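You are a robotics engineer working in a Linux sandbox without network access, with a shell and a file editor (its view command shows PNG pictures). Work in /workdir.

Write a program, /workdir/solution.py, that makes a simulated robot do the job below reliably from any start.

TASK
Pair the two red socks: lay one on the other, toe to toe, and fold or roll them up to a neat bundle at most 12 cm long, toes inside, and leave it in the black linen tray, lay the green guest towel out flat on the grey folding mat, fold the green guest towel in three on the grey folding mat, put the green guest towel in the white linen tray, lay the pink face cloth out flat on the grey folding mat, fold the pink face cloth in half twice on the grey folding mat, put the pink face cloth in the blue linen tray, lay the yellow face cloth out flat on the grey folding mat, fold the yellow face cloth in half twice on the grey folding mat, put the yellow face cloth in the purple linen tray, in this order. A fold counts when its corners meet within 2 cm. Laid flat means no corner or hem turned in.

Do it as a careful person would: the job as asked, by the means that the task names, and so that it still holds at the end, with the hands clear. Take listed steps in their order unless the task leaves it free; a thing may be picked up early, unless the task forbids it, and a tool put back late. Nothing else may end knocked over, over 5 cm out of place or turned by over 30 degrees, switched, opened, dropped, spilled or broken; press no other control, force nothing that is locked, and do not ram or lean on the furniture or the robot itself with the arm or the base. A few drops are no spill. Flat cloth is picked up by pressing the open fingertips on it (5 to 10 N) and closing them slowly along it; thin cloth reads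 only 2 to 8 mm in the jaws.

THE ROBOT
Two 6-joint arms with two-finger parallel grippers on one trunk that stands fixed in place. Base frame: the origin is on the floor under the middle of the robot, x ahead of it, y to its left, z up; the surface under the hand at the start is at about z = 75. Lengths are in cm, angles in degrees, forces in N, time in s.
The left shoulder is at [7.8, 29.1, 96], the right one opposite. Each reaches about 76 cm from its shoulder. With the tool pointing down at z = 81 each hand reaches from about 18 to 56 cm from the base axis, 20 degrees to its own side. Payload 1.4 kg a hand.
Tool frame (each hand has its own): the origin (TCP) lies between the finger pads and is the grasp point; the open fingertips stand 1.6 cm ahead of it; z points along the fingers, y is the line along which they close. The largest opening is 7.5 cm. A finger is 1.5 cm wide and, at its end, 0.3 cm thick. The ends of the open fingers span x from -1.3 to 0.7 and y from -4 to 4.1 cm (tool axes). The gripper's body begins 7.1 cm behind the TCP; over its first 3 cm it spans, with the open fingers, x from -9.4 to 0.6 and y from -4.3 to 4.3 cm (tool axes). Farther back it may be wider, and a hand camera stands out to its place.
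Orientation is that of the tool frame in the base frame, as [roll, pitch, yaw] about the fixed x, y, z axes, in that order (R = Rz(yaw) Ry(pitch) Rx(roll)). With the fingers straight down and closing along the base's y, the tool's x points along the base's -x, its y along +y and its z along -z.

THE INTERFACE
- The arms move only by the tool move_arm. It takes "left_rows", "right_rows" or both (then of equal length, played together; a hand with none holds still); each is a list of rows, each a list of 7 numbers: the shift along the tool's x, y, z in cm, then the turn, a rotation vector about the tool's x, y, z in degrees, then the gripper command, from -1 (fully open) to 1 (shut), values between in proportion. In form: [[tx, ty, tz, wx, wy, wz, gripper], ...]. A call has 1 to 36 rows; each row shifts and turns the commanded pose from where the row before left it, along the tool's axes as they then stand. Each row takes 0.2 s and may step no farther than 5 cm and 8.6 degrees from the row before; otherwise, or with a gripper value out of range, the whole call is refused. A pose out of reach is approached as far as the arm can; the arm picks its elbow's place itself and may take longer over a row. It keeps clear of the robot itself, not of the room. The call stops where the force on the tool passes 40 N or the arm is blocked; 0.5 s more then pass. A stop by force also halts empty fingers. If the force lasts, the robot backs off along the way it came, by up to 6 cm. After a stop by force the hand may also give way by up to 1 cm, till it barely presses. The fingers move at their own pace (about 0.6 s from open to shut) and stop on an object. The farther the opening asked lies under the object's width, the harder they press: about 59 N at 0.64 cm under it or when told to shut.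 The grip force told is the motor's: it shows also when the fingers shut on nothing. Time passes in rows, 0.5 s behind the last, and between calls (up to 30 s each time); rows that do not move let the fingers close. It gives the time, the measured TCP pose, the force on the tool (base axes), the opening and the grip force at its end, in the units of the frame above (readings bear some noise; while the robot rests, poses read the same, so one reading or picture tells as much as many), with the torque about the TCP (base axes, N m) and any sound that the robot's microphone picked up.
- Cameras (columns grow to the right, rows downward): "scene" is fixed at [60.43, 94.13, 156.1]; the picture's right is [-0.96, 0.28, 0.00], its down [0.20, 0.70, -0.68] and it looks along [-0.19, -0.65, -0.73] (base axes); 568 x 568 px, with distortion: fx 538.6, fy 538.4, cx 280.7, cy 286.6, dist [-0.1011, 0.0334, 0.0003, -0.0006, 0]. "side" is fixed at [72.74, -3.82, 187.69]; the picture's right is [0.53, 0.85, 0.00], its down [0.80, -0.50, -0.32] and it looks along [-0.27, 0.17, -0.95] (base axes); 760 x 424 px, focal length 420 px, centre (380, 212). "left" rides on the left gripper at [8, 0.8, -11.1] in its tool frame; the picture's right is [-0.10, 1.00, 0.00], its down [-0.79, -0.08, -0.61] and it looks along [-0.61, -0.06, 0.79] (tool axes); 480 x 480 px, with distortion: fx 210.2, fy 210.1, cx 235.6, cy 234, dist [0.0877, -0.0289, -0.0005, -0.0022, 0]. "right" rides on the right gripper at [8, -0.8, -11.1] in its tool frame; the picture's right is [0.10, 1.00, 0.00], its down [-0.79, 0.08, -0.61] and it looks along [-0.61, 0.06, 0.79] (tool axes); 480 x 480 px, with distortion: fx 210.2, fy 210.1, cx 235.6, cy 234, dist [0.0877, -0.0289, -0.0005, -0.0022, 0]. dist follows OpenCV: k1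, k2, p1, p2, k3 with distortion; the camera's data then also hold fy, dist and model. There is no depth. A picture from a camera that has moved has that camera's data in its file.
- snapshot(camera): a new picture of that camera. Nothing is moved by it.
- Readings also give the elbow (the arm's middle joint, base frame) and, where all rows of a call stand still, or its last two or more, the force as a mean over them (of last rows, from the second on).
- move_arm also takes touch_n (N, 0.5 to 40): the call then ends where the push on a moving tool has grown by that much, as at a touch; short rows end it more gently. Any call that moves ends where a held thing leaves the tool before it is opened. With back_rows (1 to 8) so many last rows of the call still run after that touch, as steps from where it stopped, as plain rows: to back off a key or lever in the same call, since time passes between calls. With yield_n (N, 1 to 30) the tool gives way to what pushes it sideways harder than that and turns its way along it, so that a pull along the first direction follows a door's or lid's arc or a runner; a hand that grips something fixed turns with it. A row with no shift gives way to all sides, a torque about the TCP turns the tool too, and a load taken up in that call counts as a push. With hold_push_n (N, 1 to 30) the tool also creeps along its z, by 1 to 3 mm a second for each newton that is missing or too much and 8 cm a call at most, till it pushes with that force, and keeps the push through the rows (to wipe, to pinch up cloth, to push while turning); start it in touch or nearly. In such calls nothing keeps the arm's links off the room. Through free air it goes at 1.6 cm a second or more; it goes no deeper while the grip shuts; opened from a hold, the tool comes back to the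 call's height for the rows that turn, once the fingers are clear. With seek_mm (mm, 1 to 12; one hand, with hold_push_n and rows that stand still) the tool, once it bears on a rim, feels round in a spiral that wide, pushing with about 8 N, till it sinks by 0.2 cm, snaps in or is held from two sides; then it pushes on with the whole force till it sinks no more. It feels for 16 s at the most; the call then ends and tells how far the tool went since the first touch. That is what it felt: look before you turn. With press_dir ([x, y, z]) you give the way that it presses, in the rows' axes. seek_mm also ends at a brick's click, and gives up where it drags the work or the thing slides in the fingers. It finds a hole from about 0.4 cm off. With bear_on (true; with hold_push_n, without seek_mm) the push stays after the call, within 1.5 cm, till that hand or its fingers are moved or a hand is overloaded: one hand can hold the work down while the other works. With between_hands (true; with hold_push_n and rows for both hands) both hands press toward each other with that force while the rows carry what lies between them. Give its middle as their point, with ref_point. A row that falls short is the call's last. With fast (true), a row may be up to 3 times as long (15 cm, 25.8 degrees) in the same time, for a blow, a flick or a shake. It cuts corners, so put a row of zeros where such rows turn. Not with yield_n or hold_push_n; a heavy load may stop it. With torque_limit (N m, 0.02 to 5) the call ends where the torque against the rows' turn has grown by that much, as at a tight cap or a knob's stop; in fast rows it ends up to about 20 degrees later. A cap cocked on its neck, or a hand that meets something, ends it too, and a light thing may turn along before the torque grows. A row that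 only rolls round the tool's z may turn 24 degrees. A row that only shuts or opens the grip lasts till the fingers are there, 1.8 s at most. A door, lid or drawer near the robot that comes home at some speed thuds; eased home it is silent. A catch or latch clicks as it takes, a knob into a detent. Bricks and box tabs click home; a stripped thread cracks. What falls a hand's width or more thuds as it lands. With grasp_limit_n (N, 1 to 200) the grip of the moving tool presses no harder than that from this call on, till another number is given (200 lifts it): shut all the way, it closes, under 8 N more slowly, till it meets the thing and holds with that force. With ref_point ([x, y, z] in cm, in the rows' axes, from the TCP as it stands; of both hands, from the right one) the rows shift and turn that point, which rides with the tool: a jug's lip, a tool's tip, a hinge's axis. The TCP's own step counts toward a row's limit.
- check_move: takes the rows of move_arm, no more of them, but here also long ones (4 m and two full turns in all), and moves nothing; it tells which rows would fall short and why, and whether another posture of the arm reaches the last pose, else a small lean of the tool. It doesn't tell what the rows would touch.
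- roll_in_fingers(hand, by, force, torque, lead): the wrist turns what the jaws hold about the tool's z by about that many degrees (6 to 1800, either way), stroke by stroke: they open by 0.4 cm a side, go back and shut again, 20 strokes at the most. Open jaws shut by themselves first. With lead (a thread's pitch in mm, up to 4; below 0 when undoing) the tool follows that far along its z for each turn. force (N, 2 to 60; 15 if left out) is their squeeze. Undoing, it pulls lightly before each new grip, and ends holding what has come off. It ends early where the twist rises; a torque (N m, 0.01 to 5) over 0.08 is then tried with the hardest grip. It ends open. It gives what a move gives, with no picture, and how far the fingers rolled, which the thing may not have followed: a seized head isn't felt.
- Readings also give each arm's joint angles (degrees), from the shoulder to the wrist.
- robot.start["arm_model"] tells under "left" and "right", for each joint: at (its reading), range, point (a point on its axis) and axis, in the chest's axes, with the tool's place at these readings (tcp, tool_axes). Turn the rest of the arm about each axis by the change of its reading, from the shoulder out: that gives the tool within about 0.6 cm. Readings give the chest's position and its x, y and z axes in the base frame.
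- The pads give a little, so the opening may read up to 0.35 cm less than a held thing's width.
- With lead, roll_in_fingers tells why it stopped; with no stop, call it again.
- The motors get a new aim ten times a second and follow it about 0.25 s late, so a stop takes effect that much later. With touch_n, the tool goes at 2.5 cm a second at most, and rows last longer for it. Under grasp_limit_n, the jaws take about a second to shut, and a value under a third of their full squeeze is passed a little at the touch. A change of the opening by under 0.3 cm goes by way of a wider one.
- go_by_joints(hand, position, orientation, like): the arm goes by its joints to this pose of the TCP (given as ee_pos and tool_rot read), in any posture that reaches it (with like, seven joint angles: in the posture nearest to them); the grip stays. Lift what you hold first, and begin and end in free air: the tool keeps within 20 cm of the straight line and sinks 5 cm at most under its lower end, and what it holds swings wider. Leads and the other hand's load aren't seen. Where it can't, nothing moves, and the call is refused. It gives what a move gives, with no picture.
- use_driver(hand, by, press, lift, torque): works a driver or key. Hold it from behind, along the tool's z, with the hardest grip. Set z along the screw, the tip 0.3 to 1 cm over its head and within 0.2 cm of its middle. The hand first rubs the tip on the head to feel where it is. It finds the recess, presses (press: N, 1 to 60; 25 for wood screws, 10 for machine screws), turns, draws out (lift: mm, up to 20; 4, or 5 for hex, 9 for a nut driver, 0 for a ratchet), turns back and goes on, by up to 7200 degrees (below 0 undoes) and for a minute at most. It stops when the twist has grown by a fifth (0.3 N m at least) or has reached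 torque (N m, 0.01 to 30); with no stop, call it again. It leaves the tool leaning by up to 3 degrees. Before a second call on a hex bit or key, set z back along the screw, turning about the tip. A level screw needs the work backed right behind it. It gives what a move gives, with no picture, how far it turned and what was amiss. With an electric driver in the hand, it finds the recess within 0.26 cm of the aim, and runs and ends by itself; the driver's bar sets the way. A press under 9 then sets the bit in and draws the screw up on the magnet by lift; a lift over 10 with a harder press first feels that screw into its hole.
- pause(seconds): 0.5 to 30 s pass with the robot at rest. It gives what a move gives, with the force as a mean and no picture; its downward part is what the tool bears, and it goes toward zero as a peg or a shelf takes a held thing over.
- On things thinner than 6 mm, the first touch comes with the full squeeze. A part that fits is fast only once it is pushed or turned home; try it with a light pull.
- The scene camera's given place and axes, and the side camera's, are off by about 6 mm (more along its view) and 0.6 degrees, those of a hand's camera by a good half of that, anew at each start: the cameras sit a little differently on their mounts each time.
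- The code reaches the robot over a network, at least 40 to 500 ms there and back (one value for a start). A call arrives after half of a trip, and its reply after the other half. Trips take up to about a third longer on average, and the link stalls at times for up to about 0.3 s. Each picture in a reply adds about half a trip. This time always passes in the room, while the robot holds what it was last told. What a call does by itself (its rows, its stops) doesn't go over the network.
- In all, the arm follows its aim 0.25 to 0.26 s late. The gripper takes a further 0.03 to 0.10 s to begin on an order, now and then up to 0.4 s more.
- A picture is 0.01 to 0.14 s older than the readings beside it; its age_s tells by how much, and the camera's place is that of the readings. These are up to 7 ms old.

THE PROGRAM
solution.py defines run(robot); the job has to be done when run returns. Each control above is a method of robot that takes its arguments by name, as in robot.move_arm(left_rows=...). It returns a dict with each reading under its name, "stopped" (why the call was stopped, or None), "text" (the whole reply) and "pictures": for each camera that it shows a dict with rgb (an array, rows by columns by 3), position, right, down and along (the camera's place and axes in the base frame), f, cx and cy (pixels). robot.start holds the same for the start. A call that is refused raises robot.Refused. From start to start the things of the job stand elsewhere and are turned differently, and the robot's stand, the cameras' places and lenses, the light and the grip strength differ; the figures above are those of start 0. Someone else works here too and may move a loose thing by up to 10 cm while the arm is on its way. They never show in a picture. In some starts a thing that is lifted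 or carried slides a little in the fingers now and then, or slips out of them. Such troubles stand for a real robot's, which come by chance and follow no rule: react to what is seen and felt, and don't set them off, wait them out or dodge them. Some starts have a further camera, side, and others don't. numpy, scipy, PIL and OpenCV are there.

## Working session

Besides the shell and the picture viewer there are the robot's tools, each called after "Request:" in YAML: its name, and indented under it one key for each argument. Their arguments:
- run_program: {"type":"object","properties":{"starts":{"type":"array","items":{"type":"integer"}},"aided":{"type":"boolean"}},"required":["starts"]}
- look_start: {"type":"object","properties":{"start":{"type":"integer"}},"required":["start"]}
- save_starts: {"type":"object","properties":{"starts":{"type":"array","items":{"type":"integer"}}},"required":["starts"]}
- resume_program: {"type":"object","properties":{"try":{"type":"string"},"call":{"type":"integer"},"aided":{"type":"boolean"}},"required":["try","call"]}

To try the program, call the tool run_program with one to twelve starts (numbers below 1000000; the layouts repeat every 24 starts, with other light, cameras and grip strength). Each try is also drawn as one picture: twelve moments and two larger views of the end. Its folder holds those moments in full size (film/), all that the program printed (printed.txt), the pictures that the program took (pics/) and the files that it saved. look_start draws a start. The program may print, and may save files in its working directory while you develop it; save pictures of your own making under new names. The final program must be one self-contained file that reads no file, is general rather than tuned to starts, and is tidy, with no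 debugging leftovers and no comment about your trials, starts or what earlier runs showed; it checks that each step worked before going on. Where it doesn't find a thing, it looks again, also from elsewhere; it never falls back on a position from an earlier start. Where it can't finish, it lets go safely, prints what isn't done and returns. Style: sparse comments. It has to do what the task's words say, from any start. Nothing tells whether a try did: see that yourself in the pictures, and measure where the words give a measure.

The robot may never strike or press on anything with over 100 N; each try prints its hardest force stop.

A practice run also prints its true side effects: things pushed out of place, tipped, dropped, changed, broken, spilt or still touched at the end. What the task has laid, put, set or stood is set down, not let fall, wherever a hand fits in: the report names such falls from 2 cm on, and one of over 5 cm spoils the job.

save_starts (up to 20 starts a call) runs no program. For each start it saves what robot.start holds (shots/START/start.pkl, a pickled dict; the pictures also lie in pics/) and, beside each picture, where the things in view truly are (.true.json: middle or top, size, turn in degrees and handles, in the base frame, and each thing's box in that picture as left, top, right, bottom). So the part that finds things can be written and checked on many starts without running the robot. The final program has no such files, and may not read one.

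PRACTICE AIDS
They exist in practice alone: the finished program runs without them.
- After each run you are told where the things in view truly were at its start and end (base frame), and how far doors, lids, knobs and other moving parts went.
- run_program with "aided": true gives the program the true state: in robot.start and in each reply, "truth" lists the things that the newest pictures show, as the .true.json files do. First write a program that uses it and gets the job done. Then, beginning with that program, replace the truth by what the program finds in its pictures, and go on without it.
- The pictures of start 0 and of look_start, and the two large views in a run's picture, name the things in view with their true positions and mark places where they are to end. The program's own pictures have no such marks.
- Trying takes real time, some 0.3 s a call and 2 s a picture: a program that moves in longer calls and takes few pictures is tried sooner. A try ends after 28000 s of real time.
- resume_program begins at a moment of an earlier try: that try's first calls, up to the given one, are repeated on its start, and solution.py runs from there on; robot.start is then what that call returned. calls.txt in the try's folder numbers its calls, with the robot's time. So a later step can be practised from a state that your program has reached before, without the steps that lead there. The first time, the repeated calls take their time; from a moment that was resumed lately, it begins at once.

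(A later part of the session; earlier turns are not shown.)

```bash
cd /workdir; cat src/d_rig.py
```

```text
# ---------------------------------------------------------------- motion

CRUISE_Z = 85.0
BLOCKED = 10.0  # plans that cost this much can't be carried out

# tilts (about x and y) and spins (about z) by which a carrying hand may depart from the axes wished for
OFFSETS = np.array(sorted(((x, y, spin) for x in range(-72, 73, 8) for y in range(-72, 73, 8) if math.hypot(x, y) < 73
                           for spin in (0, 15, -15, 30, -30, 50, -50, 75, -75)), key=norm), float)
OFFSET_TURNS = (Rotation.from_rotvec(OFFSETS * [1, 1, 0], degrees=True)
                * Rotation.from_rotvec(OFFSETS * [0, 0, 1], degrees=True)).as_matrix()


def between(a, b, t):
    return a[0] + t * (b[0] - a[0]), a[1] @ rot(t * rotvec(a[1].T @ b[1]))


def other(hand):
    return HANDS[1 - HANDS.index(hand)]


def jaws(opening):
    return 1 - 2 * min(opening, 7.5) / 7.5


def tip_pose(tip, R):
    return tip - TIP * R[..., 2], R


def parked(hand):
    yaw = 55 * SIDE[hand]
    return at(arm_base(hand) + 22 * toward(yaw), 97), tool_frame(yaw)


class Rig:
    """Moves the hands and takes pictures, all in true poses."""

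    def __init__(self, robot):
        self.robot, self.now, self.world = robot, robot.start, World()
        self.command = {h: self.reading(h) for h in HANDS}
        self.grip = {h: jaws(self.gap(h)) for h in HANDS}

    def reading(self, hand):
        R = Rotation.from_euler("xyz", self.now[hand + "_tool_rot"], degrees=True).as_matrix()
        return np.array(self.now[hand + "_ee_pos"], float), R

    def pose(self, hand):
        return self.world.true_pose(hand, self.reading(hand))

    def tip(self, hand):
        p, R = self.pose(hand)
        return p + TIP * R[:, 2]

    def aim(self, hand):
        return self.world.true_pose(hand, self.command[hand])

    def gap(self, hand):
        return self.now[hand + "_finger_gap"]

    def force(self, hand):
        return np.array(self.now.get(hand + "_mean force", self.now[hand + "_contact_force"]), float)

    def mask_arms(self, view):
        for h in HANDS:
            p, R = self.reading(h)
            if h == view.name:
                view.free[310:, 60:440] = 0
                for s in (-1, 1):
                    y = self.gap(h) / 2
                    finger = [(1.3, y - 0.5, 1.9), (1.3, y + 0.9, 1.9), (1.0, y + 2.9, -5.5), (1.0, y - 0.5, -7),
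                              (-5, y - 0.6, -7), (-1.5, y - 0.6, 1.6)]
                    uv = view.project(p + (np.array(finger) * [1, s, 1]) @ R.T)
                    cv2.fillConvexPoly(view.free, cv2.convexHull(uv[uv[:, 0] > -1e3].astype(np.int32)), 0.0)
                continue
            pts = forward(h, inverse(h, *self.pose(h)))[2]
            for uv, depth, r in zip(view.project(pts), (pts - view.pos) @ view.R[:, 2], RADII + 0.7):
                if depth > r and uv[0] > -1e3:
                    cv2.circle(view.free, (int(uv[0]), int(uv[1])), int(view.K[0, 0] * r / depth) + 2, 0.0, -1)
        return view

    def view_of(self, name, pic, **options):
        view = self.mask_arms(View(name, pic))
        return self.world.place(view, self.reading(name) if name in HANDS else None, **options)

    def look(self, name, **options):
        return self.view_of(name, self.robot.snapshot(camera=name)["pictures"][name], **options)

    # planning

    def room(self, hand, p, R):
        """For many poses: the room left to joint limits, robot and table, and the arm's balls."""
        q = self.world.read_joints(hand, p, R)
        pts = forward(hand, q)[2]
        slack = np.minimum(q - LIMITS[:, 0], LIMITS[:, 1] - q).min(1)
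        height = (p[:, 2:] + R[:, 2] @ HAND_BALLS[:, :3].T - HAND_BALLS[:, 4]).min(1)
        return np.min([slack / 4, body_gap(hand, pts) - 0.5, height], 0), pts

    def choose(self, wishes, rise=0.0):
        """wishes: hand -> (fingertip, axes to choose from, their costs). Returns the cost and each hand's choice."""
        ranked = []
        for h, (tip, Rs, cost) in wishes.items():
            room, pts = self.room(h, *tip_pose(tip, Rs))
            if rise:
                room = np.minimum(room, self.room(h, *tip_pose(tip + rise * UP, Rs))[0])
            cost = cost + (room < 0) * (BLOCKED - 5 * room) + 0.3 * np.clip(1.5 - room, 0, 1.5)
            order = np.argsort(cost)[:50]
            ranked.append((order, cost[order], pts[order]))
        if len(ranked) == 1:
            return ranked[0][1][0], {h: ranked[0][0][0] for h in wishes}
        (ia, ca, a), (ib, cb, b) = ranked
        if arm_gap(a[0], b[0]) > 2.5:
            return ca[0] + cb[0], dict(zip(wishes, (ia[0], ib[0])))
        gap = arm_gap(a[:, None], b[None])
        total = ca[:, None] + cb + 0.6 * np.maximum(2.5 - gap, 0) + (gap < -0.5) * BLOCKED
        i, j = np.unravel_index(total.argmin(), total.shape)
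        return total[i, j], dict(zip(wishes, (ia[i], ib[j])))

    def route(self, paths):
        """paths: hand -> list of (fingertip, axes wished for). Returns the worst cost and poses within reach."""
        poses, last, worst = {h: [] for h in paths}, {}, 0.0
        for stops in zip(*paths.values()):
            for count in (60, len(OFFSETS)):
                offsets, wishes = OFFSETS[:count], {}
                for h, (tip, R) in zip(paths, stops):
                    cost = ((offsets / [40, 40, 70]) ** 2).sum(1) + (((offsets - last.get(h, offsets)) / 40) ** 2).sum(1)
                    wishes[h] = (tip, OFFSET_TURNS[:count] @ R, cost)
                cost, chosen = self.choose(wishes)
                if cost < 0.5:
                    break
            worst = max(worst, cost)
            for h, i in chosen.items():
                last[h] = OFFSETS[i]
                poses[h].append(tip_pose(wishes[h][0], wishes[h][1][i]))
        return worst, poses

    def swing(self, starts, goals):
        """Poses along the joints' straight way, kept high in between, and the least room on it."""
        t, poses, pts, room = np.linspace(0, 1, 13)[:, None], {}, [], 9.0
        for h in HANDS:
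            a, b = starts[h], goals.get(h, starts[h])
            p, R, _ = forward(h, (1 - t) * inverse(h, *a) + t * inverse(h, *b))
            ramps = [end[0][2] + 1.5 * np.linalg.norm(p[:, :2] - end[0][:2], axis=1) for end in (a, b)]
            p[:, 2] = np.maximum(p[:, 2], np.minimum(np.minimum(*ramps), CRUISE_Z + TIP))
            left, balls = self.room(h, p, R)
            pts.append(balls)
            if h in goals:
                poses[h], room = list(zip(p, R))[1:], min(room, left[1:-1].min() - min(left[0], left[-1], 0) + 0.4)
        gap = arm_gap(*pts)
        return poses, min(room, gap[1:-1].min() - min(gap[0], gap[-1], 2.0) + 0.5)

    # moving

    def play(self, tracks, **options):
        """tracks: hand -> list of (position, axes, grip), one a row. Returns why it ended early, or None."""
        count, k = max(len(t) for t in tracks.values()), 2.9 if options.get("fast") else 1.0
        for first in range(0, count, 36):
            rows = {}
            for h, track in tracks.items():
                p, R = self.command[h]
                rows[h + "_rows"] = []
                for i in range(first, min(first + 36, count)):
                    *pose, g = track[min(i, len(track) - 1)]
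                    p2, R2, _ = forward(h, self.world.read_joints(h, *pose))
                    shift, turn = R.T @ (p2 - p), rotvec(R.T @ R2)
                    shift *= min(1.0, 4.95 * k / (norm(shift) + 1e-9)) * (norm(shift) > 0.02)
                    turn *= min(1.0, 8.5 * k / (norm(turn) + 1e-9)) * (norm(turn) > 0.05)
                    rows[h + "_rows"].append([float(v) for v in (*shift, *turn, g)])
                    p, R = p + R @ shift, R @ rot(turn)
                self.command[h], self.grip[h] = (p, R), g
            self.now = self.robot.move_arm(**rows, **options)
            why = self.now["stopped"] or next((s for s in self.now["text"].split("\n") if "out of reach" in s), None)
            if why:
                for h in tracks:
                    self.command[h] = self.reading(h)
                return why
        return None

    def go(self, poses, step=4.0, grip=None, turn=8.0, **options):
        """Straight through each hand's list of poses, at `step` cm a row at most; the hands pass theirs together."""
        ways = {h: [self.aim(h)] + (p if isinstance(p, list) else [p]) for h, p in poses.items()}
        legs = np.max([[max(norm(b[0] - a[0]) / step, norm(rotvec(a[1].T @ b[1])) / turn, 1e-3)
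                        for a, b in zip(way, way[1:])] for way in ways.values()], 0)
        clock = np.r_[0, np.cumsum(legs)]
        stops = np.interp(np.linspace(0, clock[-1], math.ceil(clock[-1]) + 1)[1:], clock, np.arange(len(clock)) - 1e-9)
        return self.play({h: [(*between(way[int(s)], way[int(s) + 1], s % 1), self.grip[h] if grip is None else grip)
                              for s in stops] for h, way in ways.items()}, **options)

    def hold_still(self, grips, **options):
        """grips: hand -> gripper command for each row."""
        return self.play({h: [(*self.aim(h), g) for g in gs] for h, gs in grips.items()}, **options)

    def carry(self, paths, step=3.5, **options):
        return self.go(self.route(paths)[1], step, **options)

    def travel(self, goals, grip=OPEN):
        """Takes empty hands to their goals; a hand without one stands aside."""
        here, aside = {h: self.aim(h) for h in HANDS}, {h: parked(h) for h in HANDS}
        goals = {**aside, **goals}
        plans = [[goals]] + [[{h: goals[h]}, goals] for h in HANDS] + [[{h: aside[h]}, goals] for h in HANDS]
        best = (-1e9, None)
        for plan in plans + [[aside, goals]] + [[{h: aside[h]}, aside, {h: goals[h]}, goals] for h in HANDS]:
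            state, legs = dict(here), []
            for leg in plan:
                leg = {h: g for h, g in leg.items() if norm(g[0] - state[h][0]) + norm(g[1] - state[h][1]) > 0.05
                       and not (g is aside[h] and norm(g[0] - state[h][0]) < 3)}
                if leg:
                    legs.append(self.swing(state, leg))
                    state.update(leg)
            room = min((leg[1] for leg in legs), default=0.0)
            if room > best[0]:
                best = (room, legs)
            if room >= 0:
                break
        for poses, _ in best[1]:
            why = self.go(poses, 9.0, grip, 18.0, fast=True)
            if why:
                return why
        return None
```

```bash
cd /workdir; cat src/e_see.py src/f_hands.py
```

```text
# ---------------------------------------------------------------- shapes

CLOTH_Z = 75.7
STEP = 0.25  # spacing of an outline's points


def cross(a, b):
    return a[..., 0] * b[..., 1] - a[..., 1] * b[..., 0]


def line_through(pts):
    mid = pts.mean(0)
    along = np.linalg.svd(pts - mid, full_matrices=False)[2][0]
    return mid, along * (1 if along @ (pts[-1] - pts[0]) >= 0 else -1)


def meeting(a, b):
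    return a[0] + a[1] * cross(b[0] - a[0], b[1]) / (cross(a[1], b[1]) + 1e-9)


def likeness(ch, colour):
    """1 at the colour, -1 at any other; cloth says nothing about the mat or tray under it."""
    own = TINT_TABLE[TINT_NAMES.index("grey" if colour in GREYS else colour)]
    ways = [own - t for t in TINT_TABLE if (t != own).any()]
    like = np.clip(np.min([1 + (ch[..., :2] - own) @ w * (2 / (w @ w)) for w in ways], 0), -1, 1)
    if colour in GREYS:
        like = np.minimum(like, np.interp(ch[..., 2], *GREYS[colour]))
    if colour in CLOTH_COLOURS:
        return like
    return like * ~np.isin(nearest_tint(ch)[0], [TINT_NAMES.index(name) for name in CLOTH_COLOURS])


class Patch:
    """A square of the table from above: over 0 where it has the colour, under 0 where not, 0 where unseen."""

    def __init__(self, views, colour, centre, half, z=CLOTH_Z, cell=0.2):
        self.origin, self.cell, self.views = centre - half, cell, views
        grid = raised(self.origin + cell * np.indices((round(2 * half / cell) + 1,) * 2).transpose(1, 2, 0), z)
        total, weight = np.zeros((2,) + grid.shape[:2])
        for view in views:
            uv = view.project(grid)
            w = (sample(view.free, uv) > 0.99) * (view.K[0, 0] * (view.pos[2] - z) / ((grid - view.pos) ** 2).sum(-1)) ** 6
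            total, weight = total + w * likeness(sample(view.ch, uv), colour), weight + w
        self.seen = weight > 0
        self.value = (total / np.maximum(weight, 1e-12)).astype(np.float32)

    def at(self, pts):
        return sample(self.value, ((pts - self.origin) / self.cell)[..., ::-1])

    def outlines(self, least=12.0):
        """The pieces of that colour, largest first."""
        disc = cv2.getStructuringElement(cv2.MORPH_ELLIPSE, (3, 3))
        mask = cv2.morphologyEx((cv2.GaussianBlur(self.value, (0, 0), 0.6) > 0.02).astype(np.uint8), cv2.MORPH_OPEN, disc)
        labels, count = ndimage.label(mask)
        sizes = np.bincount(labels.ravel())[1:] * self.cell ** 2
        return [Outline(self, ndimage.binary_fill_holes(labels == k + 1)) for k in np.argsort(-sizes) if sizes[k] > least]

    def fit_rectangle(self, size, yaws, middle=0.15):
        """Score up to 1, centre and yaw of the rectangle whose border parts the colour best from the rest."""
        n, best = math.ceil((math.hypot(*size) / 2 + 2) / self.cell), (-2.0,)
        grid = self.cell * (np.indices((2 * n + 1,) * 2).transpose(1, 2, 0) - n)
        for yaw in yaws:
            out = (np.abs(grid @ rot([0, 0, yaw])[:2, :2]) - np.divide(size, 2)).max(-1)
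            kernel = np.interp(out, (-2.5, -1.5, -0.2, 0.2, 1.2, 2.0), (middle, 1, 1, -1, -1, 0)).astype(np.float32)
            score = cv2.filter2D(self.value, -1, kernel / np.abs(kernel).sum(), borderType=cv2.BORDER_CONSTANT)
            place = self.origin + self.cell * np.array(np.unravel_index(score.argmax(), score.shape))
            best = max(best, (float(score.max()), place, yaw), key=lambda b: b[0])
        return best

    def shift_to(self, close, point, radius=4.5, reach=3.0):
        """How far what lies around `point` has moved in a closer look, and how much is then left unexplained."""
        around = np.mgrid[-radius:radius + 0.1:0.3, -radius:radius + 0.1:0.3].reshape(2, -1).T
        around = around[np.linalg.norm(around, axis=1) < radius] + point
        shifts = np.mgrid[-reach:reach + 0.01:0.15, -reach:reach + 0.01:0.15].reshape(2, -1).T
        now, before = np.clip(2 * close.at(around), -1, 1), np.clip(2 * self.at(around - shifts[:, None]), -1, 1)
        off = (np.abs(now) * (now - before) ** 2).sum(1) / (4 * np.abs(now).sum() + 1e-6)
        k = (off + 0.006 * (shifts ** 2).sum(1)).argmin()
        return shifts[k], off[k]


class Corner:
    """A point where an outline turns sharply outward."""

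    def __init__(self, outline, i):
        P, self.index = np.roll(outline.pts, -i, 0), i
        sides = [P[-3:-13:-1], P[3:13]]
        lines = [line_through(s) for s in sides]
        apex = meeting(*lines)
        self.blunt = norm(apex - P[0])
        self.point = P[0] + (apex - P[0]) * min(1.0, 0.3 / (self.blunt + 1e-6))
        self.angle = (heading(lines[0][1]) - heading(lines[1][1])) % 360
        self.out = heading(lines[1][1]) + self.angle / 2 + 180
        self.angles = [(heading(P[-k] - P[0]) - heading(P[k] - P[0])) % 360 for k in (3, 6, 12, 22)]
        self.runs = sorted(STEP * int(np.argmax(np.r_[np.abs(cross(way[3:60] - mid, along)) > 0.5, True]))
                           for way, (mid, along) in zip((P[::-1], P), lines))
        self.chance = 0.0


class Outline:
    """The border of a piece, counter-clockwise."""

    def __init__(self, patch, mask):
        self.patch, self.cells = patch, patch.origin + patch.cell * np.argwhere(mask)
        self.area, self.centre = len(self.cells) * patch.cell ** 2, self.cells.mean(0)
        hidden = np.pad(~patch.seen, 1, constant_values=True)
        self.hidden = patch.origin + patch.cell * np.argwhere(mask & ndimage.binary_dilation(hidden, iterations=2)[1:-1, 1:-1])
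        ring = max(cv2.findContours(mask.astype(np.uint8), cv2.RETR_EXTERNAL, cv2.CHAIN_APPROX_NONE)[0], key=len)
        ring = ndimage.gaussian_filter1d(patch.origin + patch.cell * ring[:, 0, ::-1], 1.0, axis=0, mode="wrap")
        ring = ring[::1 if cross(ring, np.roll(ring, -1, 0)).sum() > 0 else -1]
        ring = np.r_[ring, ring[:1]]
        run = np.r_[0, np.cumsum(np.linalg.norm(np.diff(ring, axis=0), axis=1))]
        marks = np.linspace(0, run[-1], max(48, round(run[-1] / STEP)), endpoint=False)
        self.pts = np.stack([np.interp(marks, run, ring[:, k]) for k in range(2)], 1)

    def corners(self):
        P, turn = self.pts, 0
        for k in (4, 9):
            a, b = P - np.roll(P, k, 0), np.roll(P, -k, 0) - P
            turn = turn + np.degrees(np.arctan2(cross(a, b), (a * b).sum(1))) / 2
        peaks = np.flatnonzero((turn == ndimage.maximum_filter1d(turn, 13, mode="wrap")) & (turn > 30))
        return [Corner(self, i) for i in peaks]

    def distance(self, pts):
        return np.linalg.norm(np.asarray(pts)[..., None, :] - self.pts, axis=-1).min(-1)

    def quad(self):
        """The four straight sides that fit best, as corners counter-clockwise."""
        (x, y), size, yaw = cv2.minAreaRect(self.pts.astype(np.float32))
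        corners = rectangle(vec(x, y), yaw, size)
        for reach in (2.0, 0.7):
            lines = []
            for a, b in zip(corners, np.roll(corners, -1, 0)):
                along, rel = unit(b - a), self.pts - a
                t = rel @ along / (norm(b - a) + 1e-6)
                near = (t > 0.08) & (t < 0.92) & (np.abs(cross(along, rel)) < reach)
                line = line_through(self.pts[near][np.argsort(t[near])]) if near.sum() > 0.4 * norm(b - a) / STEP > 2 else None
                lines.append(line or (a, along))
            corners = np.array([meeting(lines[k - 1], lines[k]) for k in range(4)])
        return corners

    def misfit(self, corners):
        """How far the outline strays from a polygon."""
        return float(self.distance(np.linspace(corners, np.roll(corners, -1, 0), 25, endpoint=False)).max())


def sides(corners):
    return np.linalg.norm(np.roll(corners, -1, 0) - corners, axis=1)


class Sock:
    """A flat sock: the middles of toe, bend and cuff, and the ways that foot and leg point."""

    def __init__(self, outline):
        self.outline, P, cells = outline, outline.pts, outline.cells
        span = np.linalg.norm(P[:, None] - P, axis=-1)
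        i, j = np.unravel_index(span.argmax(), span.shape)
        chord, mid = unit(P[j] - P[i]), (P[i] + P[j]) / 2
        limbs = [cells[s * (cells - mid) @ chord > 2.5] for s in (1, -1)]
        for _ in range(2):
            lines = [line_through(limb) for limb in limbs]
            lines = [(m, way * np.sign(way @ (m - mid))) for m, way in lines]
            self.bend = meeting(*lines) if abs(cross(lines[0][1], lines[1][1])) > 0.25 else outline.centre
            limbs = [cells[(cells - self.bend) @ way > 3] for _, way in lines]
        ends = []
        for limb, (m, way) in zip(limbs, lines):
            t = (limb - m) @ way
            last = limb[t > t.max() - 3].mean(0)
            ends.append(((t > t.max() - 1.3).sum(), last + way * (t.max() - (last - m) @ way), way))
        (_, self.toe, self.foot), (_, self.cuff, self.leg) = sorted(ends, key=lambda e: e[0])
        self.length = norm(self.toe - self.bend) + norm(self.cuff - self.bend)


class Tray:
    def __init__(self, colour, size):
        self.colour, self.size, self.centre, self.yaw = colour, size, None, 0.0

    def locate(self, views, centre, half):
        """Score, centre and yaw; only the tray's footprint has its colour at the heights of both rim and table."""
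        rim, foot = (Patch(views, self.colour, centre, half, z, 0.5 if half > 40 else 0.25) for z in (RIM_Z, TABLE_Z + 0.3))
        rim.value = np.minimum(rim.value, foot.value)
        yaw = rim.fit_rectangle(self.size, range(-90, 90, 6) if self.size[0] != self.size[1] else range(-45, 45, 6))[2]
        return rim.fit_rectangle(self.size, yaw + np.arange(-4, 5.0))

    def corners(self, grow=0.0):
        return rectangle(self.centre, self.yaw, np.add(self.size, 2 * grow))

    def beyond(self, pts):
        """How far points lie outside the rim; below 0 inside."""
        return (np.abs((pts - self.centre) @ rot([0, 0, self.yaw])[:2, :2]) - np.divide(self.size, 2)).max(-1)
# ---------------------------------------------------------------- handling cloth

HOVER = 4.0
EMPTY_GAP = 0.09


class Spot:
    """Where to pinch: one finger lands on `point`, the other `opening` farther toward the heading `out`."""

    def __init__(self, point, out, give=15, opening=3.6, ends=None, turn=0.0):
        self.point, self.out, self.give, self.opening = point, out, give, opening
        self.ends, self.turn = point if ends is None else ends, turn

    def choices(self, hand):
        """Fingertip places, axes, costs and closing headings."""
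        off, side, lean = (a.ravel() for a in np.meshgrid(
            np.linspace(-self.give, self.give, 2 * math.ceil(self.give / 12) + 1), (90, -90),
            (0, 7, -7, 14, -14, 21, -21, 27, 32, 37, 41)))
        out = self.out + off
        yaw, ways = out + side, np.c_[np.cos(np.radians(out)), np.sin(np.radians(out))]
        twist = wrap(yaw - heading(self.point - arm_base(hand)))
        later = twist + self.turn - off + heading(self.point - arm_base(hand)) - heading(self.ends - arm_base(hand))
        cost = (0.5 * (off / max(self.give, 12)) ** 2 + (lean / 35) ** 2 + (twist / 200) ** 2
                + (np.maximum(np.abs(later) - 95, 0) / 40) ** 2)
        return raised(self.point + ways * self.opening / 2, MAT_Z), tool_frame(yaw, lean), cost, out


class Hands(Rig):
    """Looks at cloth, pinches it and lets it go."""

    def __init__(self, robot):
        super().__init__(robot)
        self.held, self.looks = {}, {h: 0 for h in HANDS}

    def viewpoint(self, pts, hands=HANDS):
        """The hand and pose that show these places best."""
        yaw, lean, z = (a.ravel() for a in np.meshgrid(np.arange(-150, 151, 15.0), (0, 6, 12, 19, 27, 36), (104, 101, 97)))
        Rs, ahead = tool_frame(yaw, lean), np.c_[np.cos(np.radians(yaw)), np.sin(np.radians(yaw))]
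        camera = Rs @ vec(8, 0, -11.1 - TIP)
        near, far = ((z - TIP + camera[:, 2] - MAT_Z) * np.tan(np.radians(lean + a)) for a in (-7, 28))
        across = ahead[:, ::-1] * [-1, 1]
        u, v = ahead @ pts.T, across @ pts.T
        place = (ahead * (u.max(1) + u.min(1) - near - far)[:, None] + across * (v.max(1) + v.min(1))[:, None]) / 2
        tips = np.c_[place - camera[:, :2], z - TIP]
        cost = 0.25 * np.maximum(np.ptp(u, axis=1) - (far - near), 0) + (lean / 20) ** 2 + (104 - z) / 20
        options = []
        for h in hands:
            turn = np.degrees(np.arccos(np.clip(((Rs * self.aim(h)[1]).sum((1, 2)) - 1) / 2, -1, 1)))
            effort = turn / 300 + np.linalg.norm(tips - self.aim(h)[0], axis=1) / 120
            total, chosen = self.choose({h: (tips, Rs, cost + effort)})
            options.append((total, h, tip_pose(tips[chosen[h]], Rs[chosen[h]])))
        return min(options, key=lambda o: o[0])[1:]

    def view_over(self, pts, hands=HANDS):
        hand, pose = self.viewpoint(pts, hands)
        self.travel({hand: pose})
        self.looks[hand] += 1
        return self.look(hand, tips=self.looks[hand] < 3 and self.gap(hand) > 7.3)

    def search(self, colour):
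        """Pieces of that colour anywhere on the table, from the fixed cameras or else from the hands."""
        middle = self.world.x[:2] + vec(8, 8)
        views = [self.look("scene")]
        for shift in (None, (0, 0), (26, 18), (26, -18), (0, -34), (0, 42), (30, 40)):
            if shift is not None:
                views.append(self.view_over(rectangle(self.world.x[:2] + shift, 0, (26, 36))))
            found = [o for o in Patch(views, colour, middle, 58, CLOTH_Z + 1, 0.5).outlines(20)
                     if 12 < o.centre[0] < 80 and o.centre[1] < middle[1] + 52]
            if found:
                return found
        raise Failed(f"can't find anything {colour}")

    def survey(self, colour, around=None, z=CLOTH_Z):
        """Whole outlines of the pieces of that colour, looked for first around the given places."""
        for attempt in range(3):
            if around is None or attempt:
                found = self.search(colour)
                around = np.concatenate([o.pts for o in found if o.area > 0.4 * found[0].area])
            views, centre, focus = [], (around.max(0) + around.min(0)) / 2, around
            for _ in range(3):
                views.append(self.view_over(focus))
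                found = Patch(views, colour, centre, 36, z).outlines()
                found = [o for o in found if o.area > 0.25 * found[0].area and o.distance(around).min() < 15]
                hidden = [o.hidden for o in found if len(o.hidden) > 3]
                if not hidden:
                    break
                focus = np.concatenate([h + d for h in hidden for d in rectangle(vec(0, 0), 0, (10, 10))])
            if found:
                self.robot.keep(colour, views, found)  #DEV
                return found
        raise Failed(f"can't get a look at anything {colour}")

    def plan_pinch(self, spots):
        """The cost, and for each hand its fingertip place, axes and closing heading."""
        choices = {h: spot.choices(h) for h, spot in spots.items()}
        cost, chosen = self.choose({h: c[:3] for h, c in choices.items()}, rise=HOVER)
        return cost, {h: (choices[h][0][i], choices[h][1][i], choices[h][3][i]) for h, i in chosen.items()}

    def pinch(self, colour, outline, spots, hover=HOVER, push=7.0, grip=SHUT):
        """Pinches all the spots after a close look at each. False if the cloth has moved or a hand stays empty."""
        cost, plan = self.plan_pinch(spots)
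        if cost >= BLOCKED or self.travel({h: tip_pose(tip + hover * UP, R) for h, (tip, R, _) in plan.items()}):
            self.robot.say("pinch blocked", cost)  #DEV
            return False
        downs, self.held = {}, {}
        for h, (tip, R, out) in plan.items():
            close = Patch([self.look(h, own=False)], colour, tip[:2], 8)
            shift, off = outline.patch.shift_to(close, tip[:2])
            self.robot.keep("close", close.views, [])  #DEV
            self.robot.say("close", h, shift, off, "yaw/lean", heading(-R[:, 0]), math.degrees(math.acos(min(1, -R[2, 2]))))  #DEV
            if off > 0.15:
                return False
            self.command[h] = self.reading(h)
            downs[h] = [(*tip_pose(tip + at(shift, z), R), jaws(spots[h].opening))
                        for z in (hover * 0.75, hover * 0.5, 1.0, 0.2)]
            self.held[h] = Grip(R, out, shift)
        if self.play(downs):
            self.let_go(spots)
            return False
        self.robot.say("down", *[x for h in spots for x in (self.tip(h), self.force(h))])  #DEV
        self.hold_still({h: [self.grip[h]] * 3 + [(self.grip[h] + grip) / 2, grip, grip] for h in spots}, hold_push_n=push)
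        for h in spots:
            p, R = self.reading(h)
            self.command[h] = ((p + self.command[h][0]) / 2 * [1, 1, 0] + (p[2] - 0.4) * UP, self.command[h][1])
            self.held[h].tip = self.tip(h)
        self.robot.say("shut", *[x for h in spots for x in (self.tip(h), self.force(h), self.gap(h), self.now[h + "_gripper_force"])])  #DEV
        if not self.holding(spots):
            self.let_go(spots)
            return False
        return True

    def holding(self, hands):
        return all(self.gap(h) > EMPTY_GAP for h in hands)

    def let_go(self, hands, opening=3.0, away=(0.0, 0.0), rise=5.0):
        tracks = {}
        for h in hands:
            (p, R), g = self.aim(h), min(self.grip[h], jaws(opening + self.gap(h) * (self.grip[h] > 0.5)))
            tracks[h] = [(p, R, g)] + [(p + at(np.multiply(away, min(1, 2 * t)), rise * t), R, g) for t in (0.2, 0.55, 1)]
        self.play(tracks)
        self.held = {}


class Grip:
    """How a hand took hold: its axes, the heading toward the cloth's edge, and what the close look corrected."""

    def __init__(self, axes, out, shift):
        self.axes, self.out, self.shift, self.tip = axes, out, shift, None

    def turned(self, deg):
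        return rot([0, 0, deg]) @ tool_frame(heading(perp(self.axes[:2, 1]) * -1))
```

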